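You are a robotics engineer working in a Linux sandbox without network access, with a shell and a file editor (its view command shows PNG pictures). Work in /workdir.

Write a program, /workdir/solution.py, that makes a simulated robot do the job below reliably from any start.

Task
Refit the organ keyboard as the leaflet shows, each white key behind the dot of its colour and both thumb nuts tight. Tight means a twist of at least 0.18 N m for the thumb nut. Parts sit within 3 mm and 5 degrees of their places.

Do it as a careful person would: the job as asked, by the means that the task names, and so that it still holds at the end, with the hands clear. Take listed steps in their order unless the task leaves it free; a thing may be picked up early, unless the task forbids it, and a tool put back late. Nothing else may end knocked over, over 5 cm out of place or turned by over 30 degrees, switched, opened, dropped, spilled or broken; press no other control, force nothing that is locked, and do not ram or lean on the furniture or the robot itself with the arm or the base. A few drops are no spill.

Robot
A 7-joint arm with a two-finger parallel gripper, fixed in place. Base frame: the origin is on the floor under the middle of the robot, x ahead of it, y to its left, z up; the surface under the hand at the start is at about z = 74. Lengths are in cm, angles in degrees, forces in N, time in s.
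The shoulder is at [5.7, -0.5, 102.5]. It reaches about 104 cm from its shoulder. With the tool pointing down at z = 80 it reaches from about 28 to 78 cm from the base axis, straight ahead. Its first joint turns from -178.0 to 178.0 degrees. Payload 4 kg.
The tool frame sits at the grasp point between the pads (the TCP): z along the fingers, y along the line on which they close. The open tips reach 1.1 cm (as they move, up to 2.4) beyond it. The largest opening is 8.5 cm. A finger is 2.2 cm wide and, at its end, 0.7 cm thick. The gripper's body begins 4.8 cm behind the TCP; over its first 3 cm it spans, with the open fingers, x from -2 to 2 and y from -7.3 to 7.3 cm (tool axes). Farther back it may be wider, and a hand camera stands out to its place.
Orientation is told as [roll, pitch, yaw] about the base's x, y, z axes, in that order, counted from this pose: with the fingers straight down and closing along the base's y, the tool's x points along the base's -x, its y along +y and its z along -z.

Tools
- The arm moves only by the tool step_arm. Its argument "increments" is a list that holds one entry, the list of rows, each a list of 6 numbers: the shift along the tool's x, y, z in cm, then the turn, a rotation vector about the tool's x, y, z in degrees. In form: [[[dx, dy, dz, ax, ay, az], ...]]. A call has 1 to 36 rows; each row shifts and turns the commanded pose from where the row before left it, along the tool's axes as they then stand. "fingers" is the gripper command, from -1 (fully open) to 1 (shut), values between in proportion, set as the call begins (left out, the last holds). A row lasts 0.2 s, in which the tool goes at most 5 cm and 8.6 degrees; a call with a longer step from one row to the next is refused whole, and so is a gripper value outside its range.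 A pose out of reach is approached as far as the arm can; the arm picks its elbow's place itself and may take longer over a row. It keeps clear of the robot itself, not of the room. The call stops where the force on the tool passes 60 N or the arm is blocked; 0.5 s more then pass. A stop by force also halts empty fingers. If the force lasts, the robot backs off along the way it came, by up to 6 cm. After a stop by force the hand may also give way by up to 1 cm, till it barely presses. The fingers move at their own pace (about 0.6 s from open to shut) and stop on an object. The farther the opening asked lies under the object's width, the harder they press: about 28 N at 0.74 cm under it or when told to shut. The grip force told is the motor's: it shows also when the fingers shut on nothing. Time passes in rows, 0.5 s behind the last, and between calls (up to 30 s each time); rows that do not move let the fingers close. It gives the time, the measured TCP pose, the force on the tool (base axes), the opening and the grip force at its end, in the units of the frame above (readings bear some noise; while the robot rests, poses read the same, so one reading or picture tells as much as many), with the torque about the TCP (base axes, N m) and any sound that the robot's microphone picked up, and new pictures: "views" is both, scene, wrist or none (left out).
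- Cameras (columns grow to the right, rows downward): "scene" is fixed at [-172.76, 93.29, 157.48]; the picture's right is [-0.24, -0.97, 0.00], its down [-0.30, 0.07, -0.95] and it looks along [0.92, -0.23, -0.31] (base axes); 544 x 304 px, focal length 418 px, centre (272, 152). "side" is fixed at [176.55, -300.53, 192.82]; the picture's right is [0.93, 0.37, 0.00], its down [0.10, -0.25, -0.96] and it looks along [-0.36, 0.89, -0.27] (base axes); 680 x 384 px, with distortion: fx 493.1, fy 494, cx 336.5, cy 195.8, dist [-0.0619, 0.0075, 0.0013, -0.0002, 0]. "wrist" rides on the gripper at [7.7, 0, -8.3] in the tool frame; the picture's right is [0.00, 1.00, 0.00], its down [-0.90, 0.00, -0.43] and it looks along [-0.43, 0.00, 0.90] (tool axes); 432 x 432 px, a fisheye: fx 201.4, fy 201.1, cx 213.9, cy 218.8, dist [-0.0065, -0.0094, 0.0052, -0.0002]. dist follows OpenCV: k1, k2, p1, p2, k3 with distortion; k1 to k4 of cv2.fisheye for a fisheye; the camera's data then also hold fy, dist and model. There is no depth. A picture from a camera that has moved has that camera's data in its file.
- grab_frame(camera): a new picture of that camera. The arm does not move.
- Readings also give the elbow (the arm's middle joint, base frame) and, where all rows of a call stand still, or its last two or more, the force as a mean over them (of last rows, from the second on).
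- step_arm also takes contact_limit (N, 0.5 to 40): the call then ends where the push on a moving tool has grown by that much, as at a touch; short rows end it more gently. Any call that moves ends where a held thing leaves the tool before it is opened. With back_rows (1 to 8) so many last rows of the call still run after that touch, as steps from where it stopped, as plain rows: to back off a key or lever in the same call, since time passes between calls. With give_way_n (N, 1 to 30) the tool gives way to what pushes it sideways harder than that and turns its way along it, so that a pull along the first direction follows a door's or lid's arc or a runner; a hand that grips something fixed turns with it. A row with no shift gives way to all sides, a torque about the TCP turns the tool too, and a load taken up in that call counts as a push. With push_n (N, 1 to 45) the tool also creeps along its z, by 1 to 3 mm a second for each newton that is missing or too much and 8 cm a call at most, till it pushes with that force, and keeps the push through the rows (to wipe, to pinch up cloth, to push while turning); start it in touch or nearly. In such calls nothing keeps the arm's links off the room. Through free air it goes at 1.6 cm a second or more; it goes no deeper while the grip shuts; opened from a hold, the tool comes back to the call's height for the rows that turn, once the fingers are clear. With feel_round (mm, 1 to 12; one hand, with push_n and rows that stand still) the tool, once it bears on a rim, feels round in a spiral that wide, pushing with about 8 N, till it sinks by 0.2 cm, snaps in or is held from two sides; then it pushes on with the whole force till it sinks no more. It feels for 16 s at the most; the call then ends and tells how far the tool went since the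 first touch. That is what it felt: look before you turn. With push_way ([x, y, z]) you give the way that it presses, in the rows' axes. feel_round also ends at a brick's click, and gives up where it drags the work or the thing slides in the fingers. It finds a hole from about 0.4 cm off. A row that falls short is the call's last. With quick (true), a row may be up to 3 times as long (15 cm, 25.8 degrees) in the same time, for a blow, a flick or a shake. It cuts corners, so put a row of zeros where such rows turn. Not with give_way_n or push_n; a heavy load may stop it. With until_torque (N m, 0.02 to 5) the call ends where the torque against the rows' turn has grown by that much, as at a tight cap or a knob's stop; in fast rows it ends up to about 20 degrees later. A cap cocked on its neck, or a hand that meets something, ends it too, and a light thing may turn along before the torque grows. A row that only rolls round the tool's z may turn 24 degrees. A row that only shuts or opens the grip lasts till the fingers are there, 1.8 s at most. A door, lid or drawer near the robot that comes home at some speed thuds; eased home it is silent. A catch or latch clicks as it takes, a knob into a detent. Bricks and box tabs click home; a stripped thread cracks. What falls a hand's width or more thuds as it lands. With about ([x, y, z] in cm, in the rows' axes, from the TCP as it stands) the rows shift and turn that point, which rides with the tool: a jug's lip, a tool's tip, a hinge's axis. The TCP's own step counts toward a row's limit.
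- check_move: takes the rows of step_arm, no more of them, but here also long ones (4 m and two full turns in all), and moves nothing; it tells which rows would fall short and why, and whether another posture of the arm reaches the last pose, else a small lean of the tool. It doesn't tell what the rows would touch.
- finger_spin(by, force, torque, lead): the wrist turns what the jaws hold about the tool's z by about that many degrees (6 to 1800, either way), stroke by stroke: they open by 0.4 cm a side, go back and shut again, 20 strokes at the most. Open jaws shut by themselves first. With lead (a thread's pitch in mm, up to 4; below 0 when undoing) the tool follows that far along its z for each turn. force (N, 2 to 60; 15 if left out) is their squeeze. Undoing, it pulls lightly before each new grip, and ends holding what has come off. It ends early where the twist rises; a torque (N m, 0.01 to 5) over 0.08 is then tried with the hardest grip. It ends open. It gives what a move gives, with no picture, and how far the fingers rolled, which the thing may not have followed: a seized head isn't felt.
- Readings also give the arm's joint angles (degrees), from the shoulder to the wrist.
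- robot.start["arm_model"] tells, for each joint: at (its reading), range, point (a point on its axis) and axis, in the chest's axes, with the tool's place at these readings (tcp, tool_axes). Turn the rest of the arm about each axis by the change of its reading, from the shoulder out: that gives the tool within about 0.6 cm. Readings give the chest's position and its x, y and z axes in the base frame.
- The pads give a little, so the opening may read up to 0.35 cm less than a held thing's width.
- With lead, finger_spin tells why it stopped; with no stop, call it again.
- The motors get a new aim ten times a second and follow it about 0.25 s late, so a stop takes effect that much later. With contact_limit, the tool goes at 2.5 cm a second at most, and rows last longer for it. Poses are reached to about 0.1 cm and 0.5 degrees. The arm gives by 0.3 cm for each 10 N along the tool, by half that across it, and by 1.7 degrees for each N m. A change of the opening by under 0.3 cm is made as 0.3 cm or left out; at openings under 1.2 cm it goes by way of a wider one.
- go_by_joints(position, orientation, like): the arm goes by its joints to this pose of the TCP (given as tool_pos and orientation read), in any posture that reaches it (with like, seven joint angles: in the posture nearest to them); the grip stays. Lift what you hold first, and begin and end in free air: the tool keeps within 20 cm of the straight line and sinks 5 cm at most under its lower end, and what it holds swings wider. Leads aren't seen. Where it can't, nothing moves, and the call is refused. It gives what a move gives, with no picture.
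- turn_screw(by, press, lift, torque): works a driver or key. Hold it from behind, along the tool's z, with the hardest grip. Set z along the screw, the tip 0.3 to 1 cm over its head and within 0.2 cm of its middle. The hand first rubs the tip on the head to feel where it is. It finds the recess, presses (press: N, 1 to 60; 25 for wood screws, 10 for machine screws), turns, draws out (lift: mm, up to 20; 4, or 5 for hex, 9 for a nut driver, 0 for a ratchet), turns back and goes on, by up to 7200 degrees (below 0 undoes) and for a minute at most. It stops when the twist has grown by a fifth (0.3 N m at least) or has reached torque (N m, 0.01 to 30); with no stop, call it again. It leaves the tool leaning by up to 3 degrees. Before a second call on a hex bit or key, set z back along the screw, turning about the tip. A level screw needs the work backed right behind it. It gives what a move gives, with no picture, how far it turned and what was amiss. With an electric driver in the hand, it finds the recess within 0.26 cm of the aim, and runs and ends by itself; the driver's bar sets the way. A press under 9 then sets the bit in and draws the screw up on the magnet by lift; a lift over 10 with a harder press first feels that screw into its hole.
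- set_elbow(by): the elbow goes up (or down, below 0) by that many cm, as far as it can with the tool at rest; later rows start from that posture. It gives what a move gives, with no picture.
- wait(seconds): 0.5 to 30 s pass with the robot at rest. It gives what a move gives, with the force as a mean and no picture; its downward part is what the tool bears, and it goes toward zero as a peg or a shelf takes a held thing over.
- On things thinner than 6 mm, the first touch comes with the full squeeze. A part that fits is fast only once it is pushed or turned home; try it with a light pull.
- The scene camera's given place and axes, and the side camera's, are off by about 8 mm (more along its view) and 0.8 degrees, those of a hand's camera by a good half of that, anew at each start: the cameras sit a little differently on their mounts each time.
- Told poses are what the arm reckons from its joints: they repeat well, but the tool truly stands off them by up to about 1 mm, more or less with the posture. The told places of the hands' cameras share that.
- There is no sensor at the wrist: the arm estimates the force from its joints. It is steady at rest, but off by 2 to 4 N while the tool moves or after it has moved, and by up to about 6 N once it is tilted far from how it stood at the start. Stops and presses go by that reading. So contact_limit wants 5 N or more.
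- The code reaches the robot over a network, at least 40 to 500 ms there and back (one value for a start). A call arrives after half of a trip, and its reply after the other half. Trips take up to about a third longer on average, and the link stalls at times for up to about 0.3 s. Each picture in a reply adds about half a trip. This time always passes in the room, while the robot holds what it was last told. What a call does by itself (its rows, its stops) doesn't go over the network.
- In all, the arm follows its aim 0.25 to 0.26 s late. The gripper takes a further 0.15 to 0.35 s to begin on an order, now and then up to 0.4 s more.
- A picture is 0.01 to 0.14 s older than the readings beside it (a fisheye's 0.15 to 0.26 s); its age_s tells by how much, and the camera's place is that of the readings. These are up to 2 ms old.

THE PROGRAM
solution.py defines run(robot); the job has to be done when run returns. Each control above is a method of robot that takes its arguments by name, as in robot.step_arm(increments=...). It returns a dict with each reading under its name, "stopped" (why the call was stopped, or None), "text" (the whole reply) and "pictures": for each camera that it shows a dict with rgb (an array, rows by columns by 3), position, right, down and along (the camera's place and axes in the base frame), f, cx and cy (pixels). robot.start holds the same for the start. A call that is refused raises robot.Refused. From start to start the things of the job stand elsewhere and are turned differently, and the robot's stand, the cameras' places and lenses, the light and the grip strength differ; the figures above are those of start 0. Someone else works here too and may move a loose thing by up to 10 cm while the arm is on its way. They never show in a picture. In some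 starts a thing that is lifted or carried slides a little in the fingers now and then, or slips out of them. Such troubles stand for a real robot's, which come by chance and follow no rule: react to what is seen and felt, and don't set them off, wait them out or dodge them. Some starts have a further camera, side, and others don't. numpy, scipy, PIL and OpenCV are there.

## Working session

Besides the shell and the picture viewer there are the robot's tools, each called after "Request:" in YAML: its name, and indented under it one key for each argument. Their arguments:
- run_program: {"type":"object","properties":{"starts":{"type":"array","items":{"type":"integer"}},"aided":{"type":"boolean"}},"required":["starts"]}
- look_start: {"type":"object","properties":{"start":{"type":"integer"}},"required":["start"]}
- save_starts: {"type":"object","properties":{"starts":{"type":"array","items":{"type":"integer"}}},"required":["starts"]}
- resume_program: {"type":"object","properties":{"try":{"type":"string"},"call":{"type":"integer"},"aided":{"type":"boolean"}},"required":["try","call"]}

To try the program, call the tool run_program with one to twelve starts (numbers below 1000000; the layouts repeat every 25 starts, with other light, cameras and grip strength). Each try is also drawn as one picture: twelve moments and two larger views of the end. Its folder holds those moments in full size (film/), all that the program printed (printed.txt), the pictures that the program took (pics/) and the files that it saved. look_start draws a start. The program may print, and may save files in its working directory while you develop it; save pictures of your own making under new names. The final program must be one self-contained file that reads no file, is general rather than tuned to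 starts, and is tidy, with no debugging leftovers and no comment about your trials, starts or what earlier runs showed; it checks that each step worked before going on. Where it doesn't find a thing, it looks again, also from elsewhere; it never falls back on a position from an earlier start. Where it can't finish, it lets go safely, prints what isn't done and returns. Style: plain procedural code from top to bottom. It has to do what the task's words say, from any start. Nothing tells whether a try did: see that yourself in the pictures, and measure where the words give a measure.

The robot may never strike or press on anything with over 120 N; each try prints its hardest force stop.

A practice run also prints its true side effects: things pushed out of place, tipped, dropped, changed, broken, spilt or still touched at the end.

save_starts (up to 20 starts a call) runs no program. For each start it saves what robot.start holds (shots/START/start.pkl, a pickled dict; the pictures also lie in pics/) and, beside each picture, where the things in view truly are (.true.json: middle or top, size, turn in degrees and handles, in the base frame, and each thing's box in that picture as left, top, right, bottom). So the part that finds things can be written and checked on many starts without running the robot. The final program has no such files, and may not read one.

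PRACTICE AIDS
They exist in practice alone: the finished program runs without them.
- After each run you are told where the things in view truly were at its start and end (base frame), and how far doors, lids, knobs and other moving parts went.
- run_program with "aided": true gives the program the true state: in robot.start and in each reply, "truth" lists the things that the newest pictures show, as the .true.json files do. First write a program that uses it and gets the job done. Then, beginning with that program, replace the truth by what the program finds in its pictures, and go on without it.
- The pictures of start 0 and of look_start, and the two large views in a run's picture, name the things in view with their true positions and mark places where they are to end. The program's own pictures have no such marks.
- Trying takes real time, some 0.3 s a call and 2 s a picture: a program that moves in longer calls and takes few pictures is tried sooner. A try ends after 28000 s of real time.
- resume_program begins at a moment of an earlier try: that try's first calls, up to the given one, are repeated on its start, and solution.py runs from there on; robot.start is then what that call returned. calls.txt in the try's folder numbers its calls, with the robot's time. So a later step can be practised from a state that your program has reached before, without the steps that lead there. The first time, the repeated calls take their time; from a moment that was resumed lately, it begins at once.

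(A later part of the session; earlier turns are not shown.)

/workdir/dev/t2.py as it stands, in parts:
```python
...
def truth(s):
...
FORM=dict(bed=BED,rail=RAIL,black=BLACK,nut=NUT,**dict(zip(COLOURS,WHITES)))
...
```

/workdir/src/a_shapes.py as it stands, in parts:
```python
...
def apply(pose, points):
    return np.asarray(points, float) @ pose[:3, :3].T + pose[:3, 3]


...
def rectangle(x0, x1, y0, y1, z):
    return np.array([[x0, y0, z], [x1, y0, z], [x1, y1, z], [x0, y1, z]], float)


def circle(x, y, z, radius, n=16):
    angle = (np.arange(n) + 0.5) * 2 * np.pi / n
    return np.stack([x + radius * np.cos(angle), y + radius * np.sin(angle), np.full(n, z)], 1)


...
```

```bash
cd /workdir && cat src/b_vision.py src/c_detect.py dev/t1.py dev/t2.py
```

```text
# ---------------------------------------------------------------- the hand camera
# A view holds a picture, the camera's pose and what the gripper hides in it.

MOUNT = twist([7.705, 0, -8.288, 0, -25.58, 0]) @ frame(yaw=90)     # the camera's told place on the tool


def make_view(picture, opening, correction):
    told = np.eye(4)
    axes = np.array([picture["right"], picture["down"], picture["along"]], float).T
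    told[:3, :3] = Rotation.from_matrix(axes).as_matrix()
    told[:3, 3] = picture["position"]
    return {"rgb": picture["rgb"].astype(np.float32), "told": told, "camera": told @ correction,
            "tool": told @ inverse(MOUNT), "hand": hand_shape(opening), "dist": np.array(picture["dist"], float),
            "focal": np.array([picture["f"], picture["fy"]]), "centre": np.array([picture["cx"], picture["cy"]])}


def lens(view, points):
    """Pixels of points given in the camera's frame."""
    radius = np.hypot(points[..., 0], points[..., 1]) + 1e-12
    angle = np.arctan2(radius, points[..., 2])
    bent = angle * np.polyval(np.r_[view["dist"][::-1], 1.0], angle ** 2)
    return points[..., :2] * (bent / radius)[..., None] * view["focal"] + view["centre"]


def project(view, points):
    return lens(view, apply(inverse(view["camera"]), points))


def in_picture(view, pixels, margin=6):
    height, width = view["rgb"].shape[:2]
    return ((np.linalg.norm(pixels - view["centre"], axis=-1) < 0.51 * width - margin)
            & (pixels.min(-1) > margin) & (pixels[..., 0] < width - margin) & (pixels[..., 1] < height - margin))


def colours_at(view, pixels):
    pixels = np.asarray(pixels, np.float32)
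    flat = pixels.reshape(-1, pixels.shape[-2], 2)
    found = cv2.remap(view["rgb"], flat, None, cv2.INTER_LINEAR, borderMode=cv2.BORDER_REPLICATE)
    return found.reshape(pixels.shape[:-1] + (3,))


def blocked(form, pose, eye, points, reach=1.0):
    """Which sight lines from the eye pass through a shape, up to `reach` times the way to the points."""
    back = inverse(pose)
    eye = apply(back, eye)
    rays = apply(back, points) - eye
    hit = np.zeros(rays.shape[:-1], bool)
    for s in form["solids"]:
        rate = rays @ s["normals"].T
        with np.errstate(divide="ignore", invalid="ignore"):
            crossing = (s["offsets"] - s["normals"] @ eye) / rate
        enter = np.where(rate < 0, crossing, 0).max(-1)
        leave = np.where(rate >= 0, crossing, reach).min(-1)
        hit |= enter < np.minimum(leave, reach)
    return hit


def visible_edges(view, form, pose, others=()):
    """The shape's edge points that the view can show, and their outward directions across the sight line."""
    edges, eye = form["edges"], view["camera"][:3, 3]
    sight = apply(inverse(pose), eye) - edges[:, :3]
    facing_a, facing_b = (sight * edges[:, 9:12]).sum(1) > 0, (sight * edges[:, 12:15]).sum(1) > 0
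    edges, sight = edges[facing_a != facing_b], sight[facing_a != facing_b]
    across = unit(np.cross(edges[:, 3:6], sight))
    across *= np.sign((across * edges[:, 6:9]).sum(1))[:, None]
    pixel = np.linalg.norm(sight, axis=1, keepdims=True) / view["focal"][0]
    points, outside = apply(pose, edges[:, :3]), apply(pose, edges[:, :3] + 2 * pixel * across)
    inside = apply(pose, edges[:, :3] - 2 * pixel * across)
    shown = in_picture(view, project(view, points)) & ~blocked(form, pose, eye, points, 0.993)
    shown &= ~(edges[:, 12:15].any(1) & blocked(form, pose, eye, outside, 9.0))
    shown &= ~blocked(view["hand"], view["tool"], eye, points, 0.99)
    for other, place in others:
        shown &= ~blocked(other, place, eye, outside, 0.99) & ~blocked(other, place, eye, inside, 0.99)
    return edges[shown], across[shown]


def find_edges(view, pose, edges, across, radius):
    """Search the picture across each edge point, within `radius` pixels, for a colour step of the right sign."""
    pixels = project(view, apply(pose, edges[:, :3]))
    along = unit(project(view, apply(pose, edges[:, :3] + 0.01 * edges[:, 3:6])) - pixels)
    normal = along[:, ::-1] * [-1, 1]
    normal *= np.sign((normal * (project(view, apply(pose, edges[:, :3] + 0.01 * across)) - pixels)).sum(1))[:, None]
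    offsets = np.arange(-round(3 * radius) - 8, round(3 * radius) + 9) / 3.0
    line = pixels[:, None] + offsets[None, :, None] * normal[:, None]
    profile = sum(colours_at(view, line + shift * along[:, None]) for shift in (-0.7, 0, 0.7)) / 3
    steps, offsets = profile[:, :-4] - profile[:, 4:], offsets[2:-2]
    size = np.linalg.norm(steps, axis=2) * ((steps * edges[:, None, 15:18]).sum(2) >= 0)
    peak = (size >= np.roll(size, 1, 1)) & (size >= np.roll(size, -1, 1)) & (abs(offsets) <= radius)
    rank = peak * np.sqrt(size) * np.exp(-0.5 * (offsets / radius) ** 2)
    best = rank.argmax(1)
    strength = size[np.arange(len(best)), best] * rank.any(1)
    mass = np.clip(size - 0.55 * strength[:, None], 0, None) * (abs(offsets - offsets[best][:, None]) < 1.8)
    found = (mass * offsets).sum(1) / (mass.sum(1) + 1e-9)
    weight = edges[:, 18] * np.clip((strength - 8) / 14, 0, 1)
    return pixels + found[:, None] * normal, normal, weight


def fit(view, form, start, spread, others=(), radii=(4, 3, 2, 1.5, 1.5)):
    """The pose near `start` at which the shape's edges lie on the picture's.

    `spread` tells how far it may differ from `start`: three shifts and three turns in the
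    shape's own axes. Returns the pose and the share of its visible edges that were found.
    """
    spread, change, share = np.asarray(spread, float), np.zeros(6), 0.0
    to_camera = inverse(view["camera"]) @ start
    for radius in radii:
        pose = start @ twist(change)
        edges, across = visible_edges(view, form, pose, others)
        if len(edges) < 12:
            return start, 0.0
        target, normal, weight = find_edges(view, pose, edges, across, radius)

        def misses(six):
            return ((lens(view, apply(to_camera @ twist(six), edges[:, :3])) - target) * normal).sum(1)

        slopes = np.stack([(misses(change + 1e-3 * e) - misses(change)) / 1e-3 for e in np.eye(6)], 1)
        for scale in (0.6 * radius, 0.4 * radius, 0.3 * radius, 0.3 * radius):
            miss = misses(change)
            trust = (weight / 0.5) ** 2 / (1 + (miss / scale) ** 2)
            change -= np.linalg.solve(slopes.T @ (trust[:, None] * slopes) + np.diag(spread ** -2),
                                      slopes.T @ (trust * miss) + change / spread ** 2)
        share = float(np.mean((abs(misses(change)) < 0.8) & (weight > 0.2)))
    return start @ twist(change), share

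# ---------------------------------------------------------------- finding things on the table

CELL = 0.25                                       # of the table maps
ON_TABLE = (1.0, 1.0, 0.1, 0.3, 0.3, 6.0)         # how well a thing's pose is known before it is fitted


def table_map(view, table_z):
    """The picture as a map seen from above: where it shows table, white, black, brass and wood."""
    eye = view["camera"][:3, 3]
    half = round(min(1.4 * (eye[2] - table_z), 50) / CELL)
    x, y = np.meshgrid(*[np.arange(-half, half + 1) * CELL] * 2)
    places = np.stack([eye[0] + x, eye[1] + y, np.full_like(x, table_z + KEY_HEIGHT)], -1)
    pixels = project(view, places)
    hidden = blocked(view["hand"], view["tool"], eye, places[::2, ::2])
    seen = in_picture(view, pixels, 3) & ~hidden.repeat(2, 0).repeat(2, 1)[:len(x), :len(x)]
    rgb = cv2.GaussianBlur(colours_at(view, pixels), (0, 0), 0.5) + 4
    red, green, blue = np.moveaxis(rgb, -1, 0)
    greenish = seen & (green > 1.03 * red) & (green > 1.1 * blue) & (green > 70)
    maps = {"corner": places[0, 0, :2], "seen": seen, "table": greenish}
    if greenish.sum() * CELL ** 2 < 100:
        return maps
    table_red, table_green, table_blue = np.median(rgb[greenish], 0)
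    tint = np.log(red / green) - np.log(table_red / table_green)
    maps["table"] = table = seen & (tint < 0.45 * np.log(table_green / table_red)) & (green > 0.42 * table_green)
    around = cv2.blur(np.float32(blue * table), (41, 41)) + 0.01 * table_blue
    around /= cv2.blur(np.float32(table), (41, 41)) + 0.01
    maps["white"] = seen & ~table & (blue > 0.95 * around) & (red < 1.6 * blue)
    maps["black"] = seen & (rgb.max(-1) < 0.5 * table_green) & (red < 1.5 * green)
    maps["brass"] = seen & (red > 1.05 * green) & (red < 1.9 * green) & (green > 1.6 * blue) & (red > 0.5 * table_green)
    maps["wood"] = seen & (red > 1.25 * green) & (red > 1.4 * blue)
    return maps


def patches(maps, name, width, length, margin, most):
    """Places and turns at which a patch of this colour and size lies surrounded by table."""
    if name not in maps:
        return []
    half = int(np.hypot(width / 2 + 2 * margin, length / 2 + 2 * margin) / CELL)
    x, y = np.meshgrid(*[np.arange(-half, half + 1) * CELL] * 2)
    own, table, seen = (np.float32(maps[k]) for k in (name, "table", "seen"))
    best, turn = np.zeros_like(own), np.zeros_like(own)

    def mean(image, kernel):
        return cv2.filter2D(image, -1, np.float32(kernel / kernel.sum()), borderType=cv2.BORDER_CONSTANT)

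    for yaw in [0] if width == length else range(0, 180, 4):
        c, s = np.cos(np.radians(yaw)), np.sin(np.radians(yaw))
        beyond = np.maximum(abs(c * x + s * y) - width / 2, abs(c * y - s * x) - length / 2)
        inner, ring = beyond <= 0, (beyond > margin) & (beyond <= 2 * margin)
        score = (mean(own, inner) / np.maximum(mean(seen, inner), 0.8)
                 * mean(table, ring) / np.maximum(mean(seen, ring), 0.8))
        turn[score > best] = yaw
        best = np.maximum(best, score)
    found = []
    rows, columns = np.indices(best.shape)
    while len(found) < most and best.max() > 0.4:
        row, column = np.unravel_index(best.argmax(), best.shape)
        c, s = np.cos(np.radians(turn[row, column])), np.sin(np.radians(turn[row, column]))
        x, y = (columns - column) * CELL, (rows - row) * CELL
        best[(abs(c * x + s * y) < width / 2 + 1.2) & (abs(c * y - s * x) < 0.6 * length + 1)] = 0
        found.append((*(maps["corner"] + [column * CELL, row * CELL]), float(turn[row, column])))
    return found


def hue_misses(colours, white):
    """How unlike each of the eight dot colours a colour is."""
    own = np.log((np.asarray(colours) + 25) / (np.asarray(white) + 25))
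    known = np.log((DOT_RGB + 25) / 280)
    own, known = own - own.mean(-1, keepdims=True), known - known.mean(-1, keepdims=True)
    size = np.log((np.linalg.norm(own, axis=-1, keepdims=True) + 0.05) / (np.linalg.norm(known, axis=-1) + 0.05))
    return np.linalg.norm(unit(own)[..., None, :] - unit(known), axis=-1) + 0.25 * abs(size)


def dot_misses(view, pose):
    """The same for the dot on a white key; all large if there is no dot."""
    ring = apply(pose, circle(0, -7.55, KEY_HEIGHT, 0.6))
    if not in_picture(view, project(view, ring), 3).all():
        return np.full(8, 9.0)
    dot = np.median(colours_at(view, project(view, ring)), 0)
    white = np.median(colours_at(view, project(view, apply(pose, circle(0, -5.6, KEY_HEIGHT, 0.4)))), 0)
    return hue_misses(dot, white) + 9.0 * (np.ptp(dot / white) < 0.15)


def dots_match(view, pose):
    """The number of the bed's dots that show their colour where this pose puts them."""
    pixels = project(view, apply(pose, [[(i - 3.5) * PITCH, DOT_Y, DOT_Z] for i in range(8)]))
    misses = hue_misses(colours_at(view, pixels), [255, 245, 230])
    return int((in_picture(view, pixels) & (np.diag(misses) < 0.45))[2:].sum())


def settle(view, form, start, others=()):
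    """Fit a thing that lies on the table, from a rough pose."""
    pose, _ = fit(view, form, start, ON_TABLE, others, (7, 5, 3))
    return fit(view, form, frame(*pose[:2, 3], start[2, 3], yaw_of(pose)), ON_TABLE, others, (3, 2, 1.5))


def white_at(view, start):
    """Which white key lies at about this pose: (its number, pose, share of edges found), or None."""
    pose, share = settle(view, WHITES[1], start)
    misses = dot_misses(view, pose)
    best = None
    for i in np.argsort(misses)[:3]:
        if misses[i] < 0.9:
            place, share = settle(view, WHITES[i], pose)
            miss = dot_misses(view, place)[i]
            if miss < 0.6 and share > 0.6 and (best is None or share - miss > best[0]):
                best = share - miss, int(i), place, share
    return best and best[1:]


def things_in(view, table_z, wanted):
    """The things that lie upright on the table in a view, as (name, pose, merit)."""
    maps, found = table_map(view, table_z), []

    def both_ways(x, y, yaw):
        return [frame(x, y, table_z, yaw + turn) for turn in (0, 180)]

    if "bed" in wanted:
        for patch in patches(maps, "wood", 25.2, 20.7, 1.5, 2):
            for start in both_ways(*patch):
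                pose, share = settle(view, BED, settle(view, BED, start)[0])
                if dots_match(view, pose) >= 4 and share > 0.45:
                    found.append(("bed", pose, share))
    if wanted & set(COLOURS):
        for patch in patches(maps, "white", 1.2, 17.9, 0.8, 12):
            for key in filter(None, [white_at(view, start) for start in both_ways(*patch)]):
                found.append((COLOURS[key[0]], key[1], key[2]))
    if "rail" in wanted:
        for patch in patches(maps, "white", 1.4, 24.8, 0.6, 4):
            pose, share = settle(view, RAIL, both_ways(*patch)[0])
            if share > 0.7 and rail_holes(view, pose):
                found.append(("rail", pose, share))
    if "black" in wanted:
        for patch in patches(maps, "black", 1.1, 13.2, 1.2, 7):
            pose, share = max((settle(view, BLACK, start) for start in both_ways(*patch)), key=lambda f: f[1])
            if share > 0.75:
                found.append(("black", pose, share))
    if "nut" in wanted:
        for patch in patches(maps, "brass", 2.0, 2.0, 1.0, 4):
            pose, share = settle(view, NUT, both_ways(*patch)[0])
            if share > 0.55:
                found.append(("nut", pose, share))
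    eye = view["camera"][:3, 3]
    return [(name, pose, share - 0.006 * np.linalg.norm(pose[:3, 3] - eye)) for name, pose, share in found if name in wanted]


def rail_holes(view, pose):
    """Whether the rail's holes, as far as they are in view, are darker than the bar beside them."""
    results = []
    for side in (-1, 1):
        points = apply(pose, [[0, side * STUD_X, RAIL_HEIGHT], [0, side * (STUD_X - 1.2), RAIL_HEIGHT]])
        pixels = project(view, points)
        if in_picture(view, pixels).all() and not blocked(view["hand"], view["tool"], view["camera"][:3, 3], points).any():
            hole, bar = colours_at(view, pixels).sum(1)
            results.append(hole < 0.85 * bar)
    return bool(results) and all(results)

import pickle,sys
import glob
exec(compile(''.join(open(f).read() for f in sorted(glob.glob('/workdir/src/[a-z]_*.py'))),'SRC','exec'))
np.set_printoptions(suppress=True,precision=3,linewidth=170)
def draw(view,items,sc=3,crop=None,hand=True):
    im=cv2.resize(view['rgb'].astype(np.uint8),None,fx=sc,fy=sc,interpolation=cv2.INTER_CUBIC)
    for form,pose,others in items:
        e,a=visible_edges(view,form,pose,others)
        if not len(e): continue
        t,n,w=find_edges(view,pose,e,a,1.5);px=project(view,apply(pose,e[:,:3]))
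        for p,q,ww,nn in zip(px,t,w,n):
            ok=ww>.2 and abs((p-q)@nn)<.8
            cv2.circle(im,tuple(np.round((p+.5)*sc-.5).astype(int).tolist()),1,(0,0,255) if ok else (255,0,255),-1)
    if hand:
        g=np.stack(np.meshgrid(np.linspace(-1.6,1.6,300),np.linspace(-1.6,1.9,300)),-1);P=apply(view['camera'],np.concatenate([g,np.ones((300,300,1))],-1)*40)
        b=blocked(view['hand'],view['tool'],view['camera'][:3,3],P).astype(np.uint8);b=b-cv2.erode(b,np.ones((3,3)))
        for p in project(view,P[b>0]): cv2.circle(im,tuple(np.round((p+.5)*sc-.5).astype(int).tolist()),0,(255,255,0),-1)
    im=im[::-1,::-1]
    if crop: im=im[crop[1]*sc:crop[3]*sc,crop[0]*sc:crop[2]*sc]
    return np.ascontiguousarray(im)
if __name__=='__main__':
    print(MOUNT)
    x0=np.load('/tmp/cal20.npy');cor=twist(np.r_[x0[:3],np.degrees(x0[3:6])])
    L=lambda r:pickle.load(open(f'runs/{r}_start20/shots.pkl','rb'))
    S5,S6=L('005'),L('006')
    V=lambda s:make_view(s['pictures']['wrist'],s.get('grip_width',8.5),cor)
    ims=[]
    import time;t=time.time()
    v=V(S5[2]);p,sh=fit(v,BED,frame(50.5,5.3,74,-100),[1,1,.3,.3,.3,3]);print(untwist(p),sh,time.time()-t);ims.append(draw(v,[(BED,p,())],2))
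    v=V(S6[21]);p,sh=fit(v,WHITES[1],frame(42,23.8,79.2,-85.2),[1,1,.3,3,1,3]);print(untwist(p),sh);ims.append(draw(v,[(WHITES[1],p,())],2))
    v=V(S6[29]);p,sh=fit(v,BLACK,frame(55.17,-17.05,79.2,-175.3),[.3,1,.3,3,1,1]);print(untwist(p),sh);ims.append(draw(v,[(BLACK,p,())],2))
    v=V(S6[19]);p,sh=fit(v,WHITES[1],frame(42,23.8,74,-85.2),[1,1,.3,.3,.3,3]);print(untwist(p),sh);ims.append(draw(v,[(WHITES[1],p,())],2))
    cv2.imwrite('/tmp/a.png',np.vstack([np.hstack(ims[:2]),np.hstack(ims[2:])])[...,::-1])
import sys;sys.path.insert(0,'dev')
from t1 import *
import json,time
ALL=set(COLOURS)|{'bed','rail','black','nut'}
def truth(s):
    T={}
    for f in glob.glob(f'shots/{s}/pics/*.true.json'):
        for t in json.load(open(f))['things']: T[(t['name'],tuple(t['centre']))]=t
    out=[]
    for t in T.values():
        n=t['name'];n={'key bed':'bed','key rail':'rail','black key':'black','thumb nut':'nut'}.get(n,n.split()[0])
        out.append((n,frame(*t['centre'][:2],74,t['yaw']+(90 if n=='rail' else 0))))
    return out
FORM=dict(bed=BED,rail=RAIL,black=BLACK,nut=NUT,**dict(zip(COLOURS,WHITES)))
def score(v,found,tr):
    msg=[];used=set()
    for n,p,m in found:
        c=[(np.linalg.norm(p[:2,3]-q[:2,3]),i,q) for i,(k,q) in enumerate(tr) if k==n];d,i,q=min(c,key=lambda c:c[0])
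        dy=wrap(yaw_of(p)-yaw_of(q));dy=0 if n=='nut' else wrap(2*dy)/2 if n=='rail' else dy
        if d<1 and abs(dy)<4: used.add(i)
        else: msg.append(f'BAD {n} d={d:.1f} dy={dy:.0f} m={m:.2f}')
    for i,(n,q) in enumerate(tr):
        P=apply(q,FORM[n]['edges'][:,:3]);vis=(in_picture(v,project(v,P))&~blocked(v['hand'],v['tool'],v['camera'][:3,3],P)).mean()
        dist=np.linalg.norm(q[:2,3]-v['camera'][:2,3])
        if i not in used and vis>.9 and dist<1.05*(v['camera'][2,3]-74): msg.append(f'MISS {n} dist={dist:.0f} share={settle(v,FORM[n],q)[1]:.2f}')
    return len(used),msg
if __name__=='__main__':
  for s in eval(sys.argv[1]):
    d=pickle.load(open(f'shots/{s}/start.pkl','rb'));v=make_view(d['pictures']['wrist'],8.5,np.eye(4))
    t=time.time();found=things_in(v,74,ALL)
    print(s,'%.1fs'%(time.time()-t),*score(v,found,truth(s)))
```

```bash
cd /workdir && cat dev/xbase.py dev/x3.py dev/mont.py; cat dev/bedfit.py
```

```text
import numpy as np, pickle, json
from scipy.spatial.transform import Rotation as Rot
R0=np.diag([-1.,1,-1])
def rot_of(o): return Rot.from_euler('xyz',o,degrees=True).as_matrix()@R0
st={};shots=[]
def init(robot):
    st['robot']=robot
    st['p']=np.array(robot.start['tool_pos'],float);st['R']=rot_of(robot.start['orientation'])
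    st['T']=robot.start.get('truth')
def go(p,R,views='wrist',step=3,tag='',still=2,**k):
    p=np.array(p,float)
    rv=Rot.from_matrix(st['R'].T@R).as_rotvec()
    n=int(max(1,np.ceil(np.linalg.norm(p-st['p'])/step),np.ceil(np.degrees(np.linalg.norm(rv))/8)))
    rows=[];Rc=st['R'];d=(p-st['p'])/n
    for i in range(n):
        rows.append(list(Rc.T@d)+list(np.degrees(rv/n)));Rc=Rc@Rot.from_rotvec(rv/n).as_matrix()
    rows+=[[0]*6]*still
    while rows:
        part,rows=rows[:36],rows[36:]
        r=st['robot'].step_arm(increments=[[[float(x) for x in r] for r in part]],views=views if not rows else 'none',**k)
    print(len(shots),tag,'cmd',p.round(2),'got',r['tool_pos'],r['orientation'],'F',r['ft_force'],'w',r['grip_width'],r['grasp_force'],r['joint angles'],r['stopped'], [l for l in r['text'].split('\n') if l.split(':')[0] not in r and 'joints allow' not in l])
    st['p']=p;st['R']=R
    if r['stopped'] or np.linalg.norm(np.array(r['tool_pos'])-p)>0.6:
        st['p']=np.array(r['tool_pos']);st['R']=rot_of(r['orientation'])
    r['tag']=tag
    if views!='none': shots.append(r)
    if r.get('truth'): st['last']=r['truth']
    return r
def frame(t):
    c=np.array(t['centre']);a=np.radians(t['yaw'])
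    ex=np.array([np.cos(a),np.sin(a),0]);ey=np.array([-np.sin(a),np.cos(a),0]);ez=np.array([0,0,1.])
    return (lambda x,y,z:c*[1,1,0]+x*ex+y*ey+(74+z)*ez),t['yaw']+90
def thing(name,i=0): return [t for t in st['T'] if t['name']==name][i]
def save(): pickle.dump(shots,open('shots.pkl','wb'))
def cmd(w): return 1-2*w/8.5
def run(robot):
    init(robot)
    for name,i,yo,dst in [('yellow dot key',0,0,[58,-30]),('black key',0,-2,[45,-45])]:
        t=dict(thing(name,i))
        K,ky=frame(t)
        R=rot_of([0,0,ky])
        go(K(0,yo,14),R,fingers=cmd(3.4),views='none')
        go(K(0.3*(name[0]=='y'),yo,2.8),R,tag='pre',contact_limit=10)
        go(st['p'],R,fingers=1,still=5,tag='grip')
        go(K(0,yo,14),R,tag='lift')
        R=rot_of([0,0,-30])
        go(dst+[88],R,views='none')
        R2=R@Rot.from_euler('x',-78,degrees=True).as_matrix()
        go(dst+[84],R2,views='none')
        go(dst+[79],R2,contact_limit=8,tag='tilt')
        go(st['p'],R2,fingers=cmd(4),still=5,tag='rel')
        go(st['p']+[0,0,10]-4*R2[:,2],R2,views='none')
        go(dst+[88],R,fingers=-1,tag='after')
        for dy in(-90,90):
            go(dst+[88],rot_of([0,0,-30+dy]),views='none')
            for sy in (-5,5):
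                Rk=rot_of([0,0,-30+dy])
                go(np.array(dst+[79.5])+Rk[:,1]*sy-Rk[:,0]*1.5,rot_of([0,-30,-30+dy]),tag='side',contact_limit=10)
            go(dst+[88],rot_of([0,0,-30+dy]),views='none')
        go(dst+[90],R,views='none')
    save()
import sys,pickle
from PIL import Image,ImageDraw
def mont(run,idx,out='/tmp/a.png',sc=2,cols=2,crop=None):
    S=pickle.load(open(f'{run}/shots.pkl','rb'))
    ims=[]
    for i in idx:
        im=Image.fromarray(S[i]['pictures']['wrist']['rgb']).rotate(180)
        if crop: im=im.crop(crop)
        im=im.resize((int(im.width*sc),int(im.height*sc)),Image.BICUBIC)
        ImageDraw.Draw(im).text((5,5),f"{i} {S[i].get('tag','')}",fill=(255,255,0));ims.append(im)
    w,h=ims[0].size
    W=Image.new('RGB',(w*cols,h*((len(ims)+cols-1)//cols)))
    for k,im in enumerate(ims): W.paste(im,(w*(k%cols),h*(k//cols)))
    W.save(out)
if __name__=='__main__':
    mont(sys.argv[1],eval(sys.argv[2]),**eval('dict(%s)'%(sys.argv[3] if len(sys.argv)>3 else '')))
import sys;sys.path.insert(0,'dev')
from geo import *
from cal3 import edges,S
x0=np.load('/tmp/cal20.npy')
par=dict(W=12.6,yf=-10.35,yb=10.35,zb=1.4,ci=9.6,cyf=-8.05,cz=3.85,fz=2.4,f1a=-7,f1b=-5.2,f2a=-2.8,f2b=-0.95,f3a=5.2,f3b=7.0,fz3=2.4,dz=1.45,dy=-9.35,dr=.6,dp=2.35)
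names=list(par)
def model(p):
    L=[]
    def seg(a,b,n):
        a=np.array(a,float);b=np.array(b,float);t=np.linspace(.06,.94,n)[:,None];L.append((a+t*(b-a),np.tile((b-a)/np.linalg.norm(b-a),(n,1))))
    g=lambda k:p[k]
    seg([-g('W'),g('yf'),g('zb')],[g('W'),g('yf'),g('zb')],20)
    seg([-g('W'),g('yf'),0],[g('W'),g('yf'),0],20)
    seg([-g('ci'),g('yb'),g('zb')],[g('ci'),g('yb'),g('zb')],20)
    for s in(-1,1):
        seg([s*g('W'),g('yf'),g('zb')],[s*g('W'),g('cyf'),g('zb')],4)
        seg([s*g('W'),g('cyf'),g('cz')],[s*g('W'),g('yb'),g('cz')],20)
        seg([s*g('W'),g('yf'),0],[s*g('W'),g('yb'),0],20)
        seg([s*g('ci'),g('cyf'),g('cz')],[s*g('ci'),g('yb'),g('cz')],20)
        seg([s*g('ci'),g('yb'),g('cz')],[s*g('W'),g('yb'),g('cz')],5)
        seg([s*g('ci'),g('cyf'),g('cz')],[s*g('W'),g('cyf'),g('cz')],5)
        for a,b in (('f1a','f1b'),('f2a','f2b')): seg([s*g('ci'),g(a),g('fz')],[s*g('ci'),g(b),g('fz')],4)
    for k in('f1a','f1b','f2a','f2b'): seg([-g('ci'),g(k),g('fz')],[g('ci'),g(k),g('fz')],20)
    for k in('f3a','f3b'): seg([-g('ci'),g(k),g('fz3')],[g('ci'),g(k),g('fz3')],20)
    ang=np.arange(12)*np.pi/6
    for i in range(8): L.append((np.stack([(i-3.5)*g('dp')+g('dr')*np.cos(ang),g('dy')+g('dr')*np.sin(ang),0*ang+g('dz')],1),np.stack([-np.sin(ang),np.cos(ang),0*ang],1)))
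    return np.vstack([l[0] for l in L]),np.vstack([l[1] for l in L]),np.concatenate([[i]*len(l[0]) for i,l in enumerate(L)])
def boxes(p):
    return [([-p['W'],p['yf'],0],[p['W'],p['yb'],p['zb']]),([-p['W'],p['cyf'],0],[-p['ci'],p['yb'],p['cz']]),([p['ci'],p['cyf'],0],[p['W'],p['yb'],p['cz']])]+[([-p['ci'],p[f'f{i}a'],0],[p['ci'],p[f'f{i}b'],p['fz']]) for i in(1,2,3)]
def visible(P,c,bx):
    ok=np.ones(len(P),bool);d=c-P
    for lo,hi in bx:
        lo=np.array(lo)+.03;hi=np.array(hi)-.03
        a=(lo-P)/d;b=(hi-P)/d;t0=np.minimum(a,b).max(1);t1=np.maximum(a,b).min(1)
        ok&=~((t1>t0)&(t1>0))
    return ok
idx=list(range(21))
org=np.array([x0[6],x0[7],74]);Rb=Rz(x0[8])
def bedcam(i,e):
    p,R,pic=camof(S[i]['pictures']['wrist'],x0[:6])
    p=Rb.T@(p-org);R=Rb.T@R
    return p+e[:3],R@Rot.from_rotvec(e[3:]).as_matrix(),pic
if __name__=='__main__':
  v=np.r_[[par[k] for k in names],np.zeros(6*len(idx))];n=len(names)
  for it,rng in enumerate([5,4,3,2,1.5,1.5]):
    p=dict(zip(names,v));P,T,ID=model(p);obs=[]
    for j,i in enumerate(idx):
        cam=bedcam(i,v[n+6*j:n+6*j+6])
        N=np.cross(T,cam[0]-P);N/=np.linalg.norm(N,axis=1)[:,None]
        uv,m,g=edges(cam,P,(N,T),rng)
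        dark=cv2.dilate((cam[2]['rgb'].max(2)<60).astype(np.uint8),np.ones((9,9)))
        ok=(np.hypot(uv[:,0]-214,uv[:,1]-219)<210)&((uv[:,1]<250)|((abs(uv[:,0]-216)<62)&(uv[:,1]<330)))&(g>14)&visible(P,cam[0],boxes(p))
        obs.append((i,ok,uv[ok],m[ok]))
    def res(v,each=False):
        P=model(dict(zip(names,v)))[0];e=v[n:].reshape(-1,6)
        r=[((proj(bedcam(i,e[j]),P[ok])-uv)*m).sum(1) for j,(i,ok,uv,m) in enumerate(obs)]
        return r if each else np.concatenate(r+[(e/[.05,.05,.05,.003,.003,.003]).ravel(),[(v[names.index('dp')]-2.35)*1000,(v[1]+v[2])*1000]])
    v=least_squares(res,v,loss='soft_l1',f_scale=.25,max_nfev=12).x
    print({k:round(float(a),3) for k,a in zip(names,v)},np.median(abs(np.concatenate(res(v,True)))))
  print(v[n:].reshape(-1,6)[:,:3].T);print(np.degrees(v[n:].reshape(-1,6)[:,3:].T))
  r=np.concatenate(res(v,True));ids=np.concatenate([ID[o[1]] for o in obs])
  print([(int(k),int((ids==k).sum()),round(float(np.median(abs(r[ids==k]))),2)) for k in np.unique(ids)])
  pickle.dump((dict(zip(names,v)),v[n:].reshape(-1,6)),open('/tmp/bedfit.pkl','wb'))
```

```bash
cd /workdir && python3 dev/mont.py runs/005_start20 "[2,8,14,18]" "sc=2" && python3 - <<'E'
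import pickle
S=pickle.load(open('runs/005_start20/shots.pkl','rb'))
for i,s in enumerate(S): print(i,s['tag'],s['tool_pos'],s['orientation'])
print(S[0]['text'])
print({k:(v if k!='rgb' else v.shape) for k,v in S[0]['pictures']['wrist'].items()})
d=pickle.load(open('shots/0/start.pkl','rb'));print(d.keys());print(d['arm_model'])
E
```

```text
0 over [50.44, 5.29, 96.01] [-0.2, -0.1, -10.0]
1 bed [49.77, 12.53, 82.56] [-0.2, -0.1, -10.0]
2 bed [48.52, 5.73, 82.52] [-0.2, -0.1, -10.0]
3 bed [47.24, -1.21, 82.55] [-0.2, -0.1, -10.0]
4 bed [54.19, -2.4, 82.55] [-0.2, -0.1, -10.0]
5 bed [55.41, 4.47, 82.49] [-0.2, -0.1, -10.0]
6 bed [56.68, 11.34, 82.55] [-0.2, -0.1, -10.0]
7 bed [63.49, 10.12, 82.5] [-0.2, -0.1, -10.0]
8 bed [62.26, 3.24, 82.56] [-0.2, -0.1, -10.0]
9 bed [61.04, -3.68, 82.57] [-0.2, -0.1, -10.1]
10 bed [50.42, 5.34, 86.02] [-0.2, -0.1, -10.0]
11 bedrot [50.53, 5.32, 86.01] [-0.2, -0.1, -55.2]
12 bedrot [50.51, 5.36, 86.06] [0.0, 0.0, -99.9]
13 bedrot [50.51, 5.35, 86.05] [0.2, 0.0, -145.2]
14 bedrot [50.51, 5.32, 86.03] [0.0, 0.2, 170.1]
15 low [44.57, 6.39, 81.03] [-0.1, -25.0, -9.9]
16 low [47.65, 11.96, 81.1] [0.1, -35.0, -10.0]
17 low [46.47, 5.56, 81.14] [0.1, -35.0, -10.0]
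18 low [53.47, 4.74, 80.94] [-0.1, -35.0, -10.0]
19 low [58.04, 13.11, 81.88] [-0.1, -35.0, -10.0]
20 low [54.82, -4.59, 81.97] [-0.1, -35.0, -10.0]
21 red [41.16, -25.89, 80.53] [-0.1, 0.1, -5.2]
22 red [48.07, -26.51, 80.5] [-0.1, 0.1, -5.2]
23 orange [43.03, 23.91, 80.46] [-0.3, 0.0, 4.7]
24 orange [50.02, 24.49, 80.38] [-0.3, 0.0, 4.6]
25 orangeside [42.06, 23.84, 80.96] [-0.3, 0.1, -85.0]
26 orangeside [37.0, 23.41, 80.0] [-0.1, -25.1, -85.2]
27 orangeside [47.0, 24.24, 79.94] [-0.1, -25.1, -85.2]
28 yellow [38.62, -12.35, 80.48] [-0.2, 0.3, -1.2]
29 yellow [45.69, -12.45, 80.54] [-0.2, 0.3, -1.2]
30 yellowside [37.63, -12.36, 81.02] [-0.1, -0.1, -91.0]
31 yellowside [32.7, -12.28, 80.09] [-0.1, -25.1, -90.9]
32 yellowside [42.68, -12.45, 80.04] [-0.2, -25.1, -90.9]
33 green [42.3, 39.09, 80.4] [-0.1, 0.2, 3.7]
34 green [49.26, 39.58, 80.38] [-0.1, 0.2, 3.7]
35 teal [41.69, 29.34, 80.44] [-0.1, 0.0, 1.0]
36 teal [48.74, 29.47, 80.43] [-0.1, 0.0, 1.0]
37 blue [44.96, -30.55, 80.6] [0.0, 0.0, 2.1]
38 blue [51.97, -30.36, 80.58] [0.0, 0.1, 2.1]
39 purple [41.03, 34.22, 80.52] [-0.2, 0.3, 1.0]
40 purple [48.06, 34.3, 80.47] [-0.2, 0.3, 1.0]
41 pink [38.07, -17.4, 80.61] [-0.3, 0.2, -1.2]
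42 pink [45.0, -17.56, 80.59] [-0.3, 0.2, -1.2]
clock: 2.3
tool_pos: [50.44, 5.29, 96.01]
orientation: [-0.2, -0.1, -10.0]
ft_force: [1.0, -0.1, -0.5]
mean force: [1.01, -0.38, -0.47]
wrist_torque: [0.22, 0.25, -0.1]
grip_width: 8.53
grasp_force: 0.0
joint angles: [-12.0, 26.1, -27.6, 92.7, 13.3, 64.4, 151.0]
elbow: [23.7, -4.4, 140.41]
joints allow a turn about the tool's z of: [360.0, -70.0]
chest position: [-0.0, -0.02, 102.49]
chest axes: [[1.0, 0.0, 0.0], [0.0, 1.0, 0.0], [0.0, 0.0, 1.0]]
{'position': array([ 42.91,   6.59, 104.23]), 'right': array([ 0.174 ,  0.9848, -0.0028]), 'down': array([ 0.8877, -0.1556,  0.4333]), 'along': array([ 0.4263, -0.0779, -0.9012]), 'f': 201.4, 'cx': 213.9, 'cy': 218.8, 'fy': 201.1, 'dist': array([-0.0065, -0.0094,  0.0052, -0.0002]), 'model': 'fisheye', 'age_s': 0.224, 'rgb': (432, 432, 3)}
dict_keys(['stopped', 'text', 'clock', 'tool_pos', 'orientation', 'ft_force', 'wrist_torque', 'grip_width', 'grasp_force', 'joint angles', 'elbow', 'chest position', 'chest axes', 'pictures', 'arm_model'])
{'at': [-29.31, 28.33, -60.79, 77.14, 24.53, 88.28, 150.93], 'range': [[-175.0, 175.0], [-126.0, 126.0], [-175.0, 175.0], [2.0, 145.0], [-175.0, 175.0], [-117.0, 117.0], [-175.0, 175.0]], 'point': [[6.0, 0.0, -12.84], [5.74, -0.47, 0.0], [14.13, -5.91, 18.52], [22.56, -10.29, 37.3], [40.5, 0.34, 36.94], [49.75, 5.5, 36.62], [49.75, 5.5, 19.88]], 'axis': [[0.0, 0.0, 1.0], [0.4895, 0.872, 0.0], [-0.4138, 0.2323, -0.8802], [-0.4311, 0.8016, 0.4142], [-0.8738, -0.4854, 0.0299], [-0.4856, 0.8742, -0.0008], [-0.0005, 0.0006, 1.0]], 'slides': [False, False, False, False, False, False, False], 'tcp': [49.76, 5.49, 5.67], 'tool_axes': [[-1.0, 0.0002, -0.0005], [0.0002, 1.0, -0.0006], [0.0005, -0.0006, -1.0]]}
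```

View /tmp/a.png

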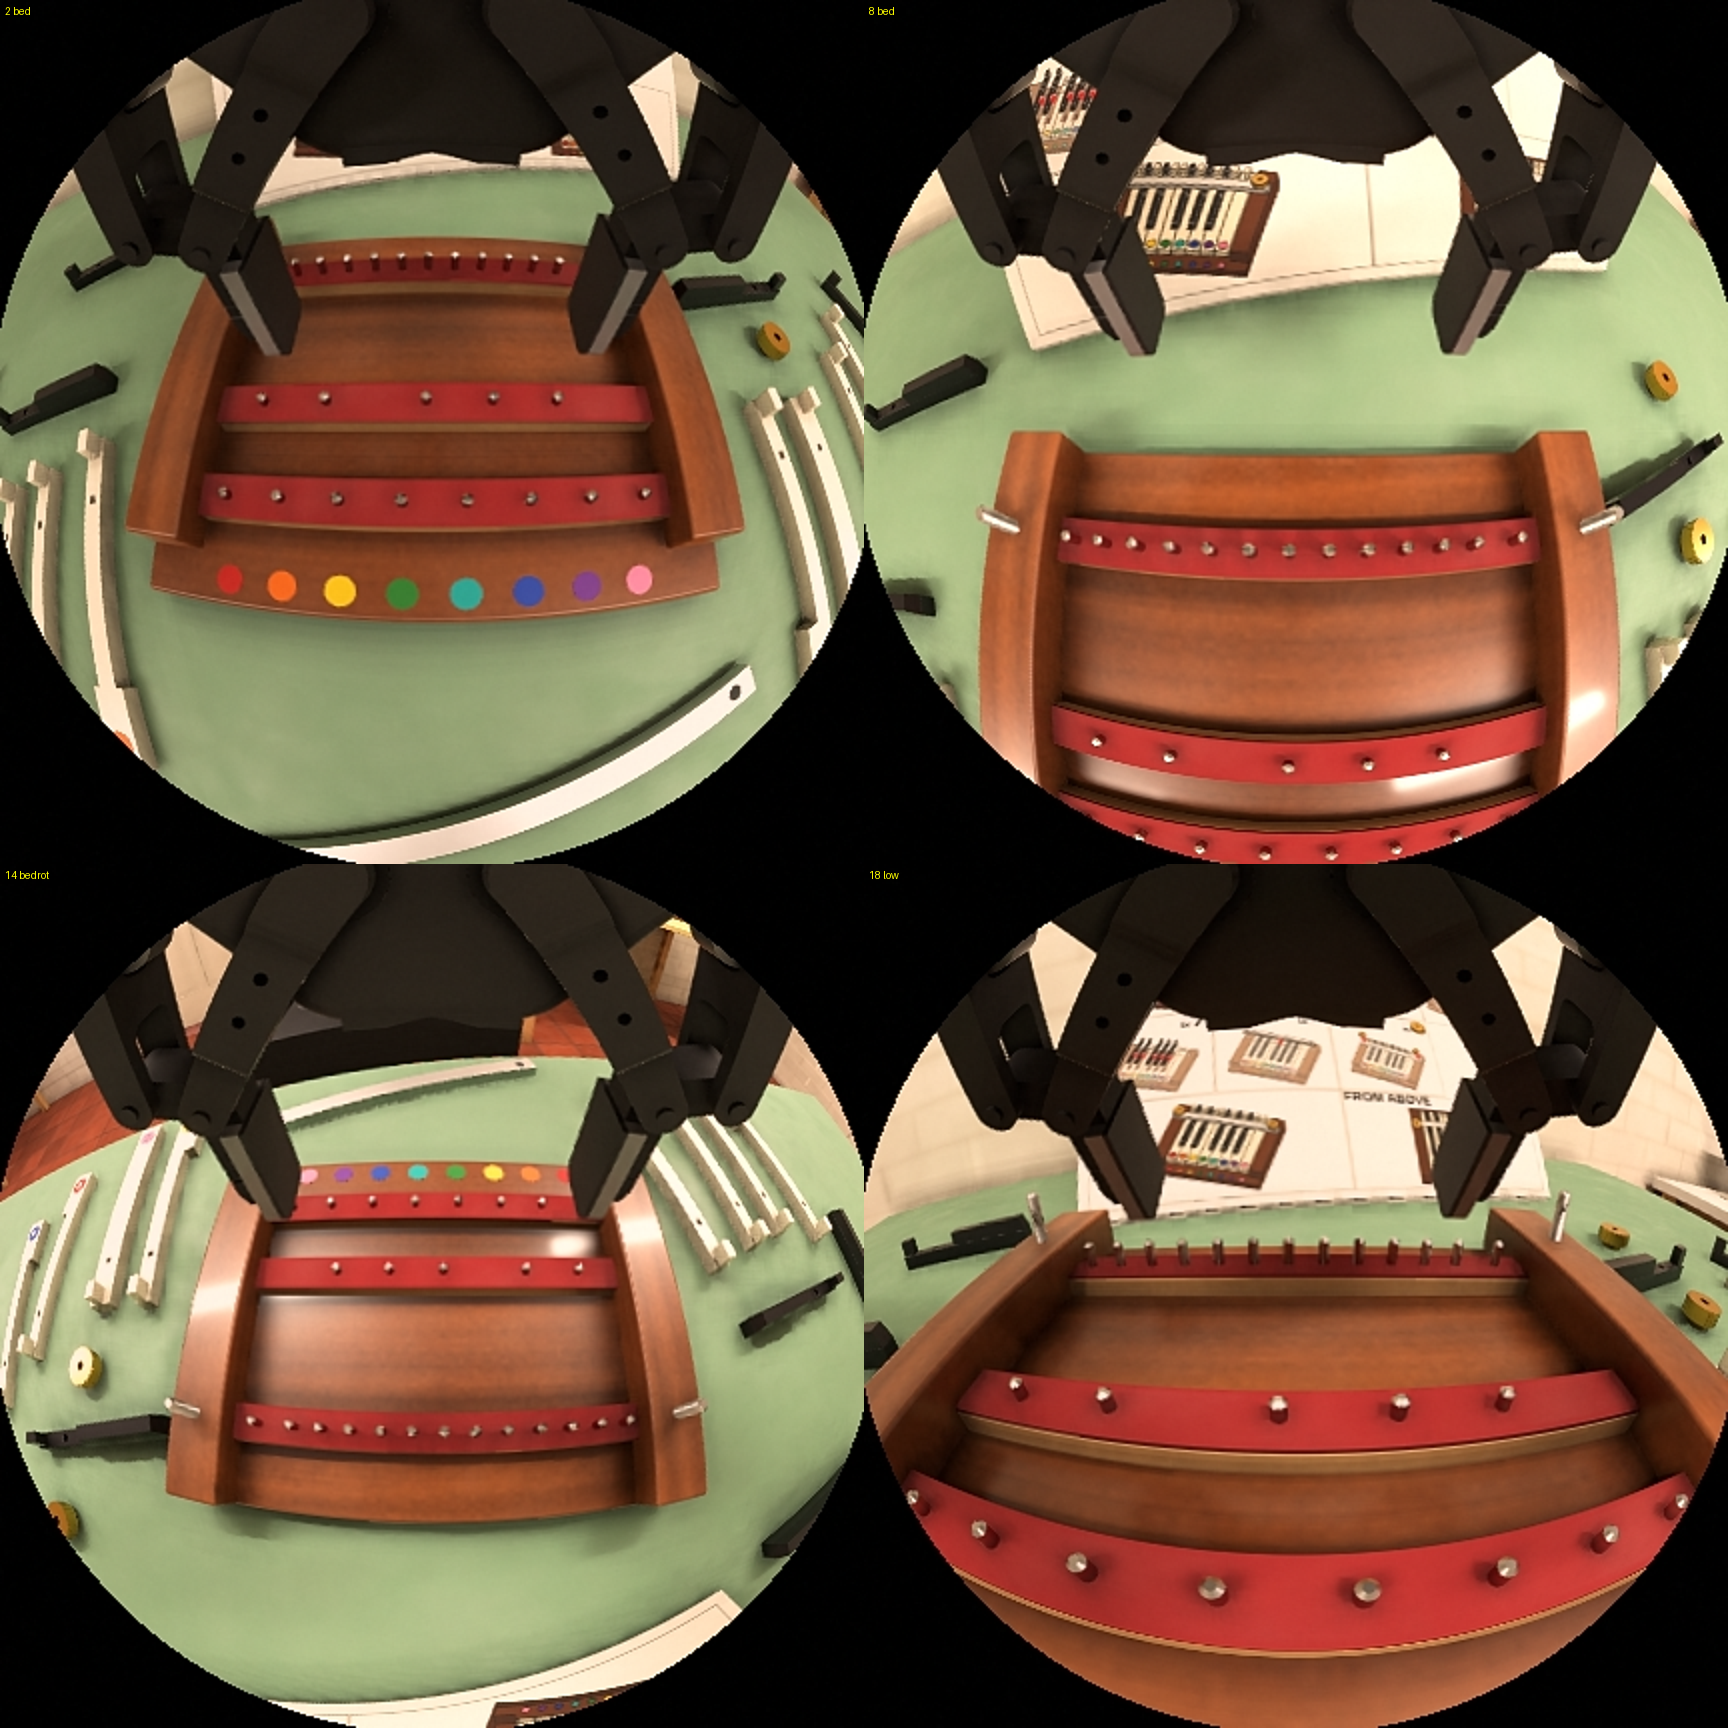

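View /workdir/start0/pics/000_wrist.png

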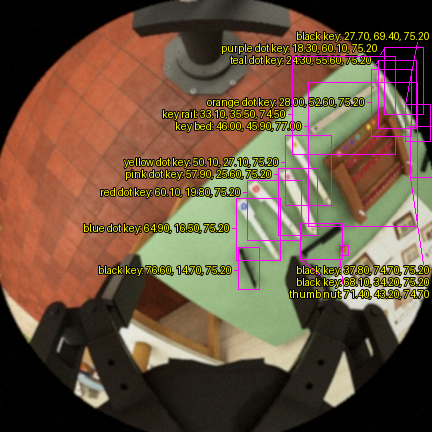

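```bash
cd /workdir && cat > dev/maps.py <<'E'
import sys;sys.path.insert(0,'dev')
from t2 import *
ims=[]
for s in range(25):
    im=np.full((380,300,3),255,np.uint8);P=lambda p:np.round(np.stack([ (p[...,0]+10)*2.8,(95-p[...,1])*2.2+0],-1)).astype(np.int32)
    P=lambda p:np.round(np.stack([ (p[...,0]+20)*2.1,(95-p[...,1])*2.1],-1)).astype(np.int32)
    cv2.polylines(im,[P(circle(6,0,0,72,60))],True,(200,200,200))
    cv2.circle(im,tuple(P(np.array([6,0.])).tolist()),4,(0,0,0),-1)
    for n,q in truth(s):
        col=tuple(DOT_RGB[COLOURS.index(n)][::-1].tolist()) if n in COLOURS else dict(bed=(40,80,150),rail=(150,150,150),black=(0,0,0),nut=(0,180,220))[n]
        for so in FORM[n]['solids'][:3]: cv2.fillPoly(im,[P(apply(q,so['top']))],col)
        if n=='bed': cv2.line(im,tuple(P(apply(q,[-9,-9.3,0])).tolist()),tuple(P(apply(q,[9,-9.3,0])).tolist()),(0,255,0),2)
    d=pickle.load(open(f'shots/{s}/start.pkl','rb'))
    cv2.circle(im,tuple(P(np.array(d['tool_pos'])).tolist()),3,(255,0,255),-1)
    cv2.putText(im,f"{s} z={d['tool_pos'][2]:.0f}",(5,20),0,.6,(0,0,0));cv2.rectangle(im,(0,0),(299,379),(0,0,0));ims.append(im[:,:250])
ims+= [ims[0]*0]*3
cv2.imwrite('/tmp/a.png',np.vstack([np.hstack(ims[i:i+7]) for i in range(0,28,7)]))
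E
python3 dev/maps.py; cat shots/0/pics/*wrist.true.json | head -c 1500
```

```text
{"time_s": 0.0, "things": [{"name": "key bed", "centre": [46.0, 45.9, 77.0], "size": [25.2, 20.7, 6.0], "yaw": -46.0, "tilt": 0, "foot_top_z": [74.0, 80.0], "box": [308, 82, 417, 226]}, {"name": "red dot key", "centre": [60.1, 19.8, 75.2], "size": [2.2, 17.9, 2.5], "yaw": -45.0, "tilt": 0, "foot_top_z": [74.0, 76.5], "box": [247, 180, 301, 240]}, {"name": "orange dot key", "centre": [28.0, 52.6, 75.2], "size": [2.2, 17.9, 2.5], "yaw": -44.0, "tilt": 0, "foot_top_z": [74.0, 76.5], "box": [371, 69, 411, 136]}, {"name": "yellow dot key", "centre": [50.1, 27.1, 75.2], "size": [2.2, 17.9, 2.5], "yaw": -47.0, "tilt": 0, "foot_top_z": [74.0, 76.5], "box": [285, 135, 331, 205]}, {"name": "green dot key", "centre": [15.2, 64.6, 75.2], "size": [2.2, 17.9, 2.5], "yaw": -43.0, "tilt": 0, "foot_top_z": [74.0, 76.5]}, {"name": "teal dot key", "centre": [24.3, 55.6, 75.2], "size": [2.2, 17.9, 2.5], "yaw": -50.0, "tilt": 0, "foot_top_z": [74.0, 76.5], "box": [378, 60, 416, 128]}, {"name": "blue dot key", "centre": [64.9, 16.5, 75.2], "size": [2.2, 17.9, 2.5], "yaw": -54.0, "tilt": 0, "foot_top_z": [74.0, 76.5], "box": [236, 198, 280, 260]}, {"name": "purple dot key", "centre": [18.3, 60.1, 75.2], "size": [2.2, 17.9, 2.5], "yaw": -44.0, "tilt": 0, "foot_top_z": [74.0, 76.5], "box": [384, 47, 423, 114]}, {"name": "pink dot key", "centre": [57.9, 25.6, 75.2], "size": [2.2, 17.9, 2.5], "yaw": -55.0, "tilt": 0, "foot_top_z": [74.0, 76.5], "box": [278, 168, 317, 235]}, {"name": "black key", "centr
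```

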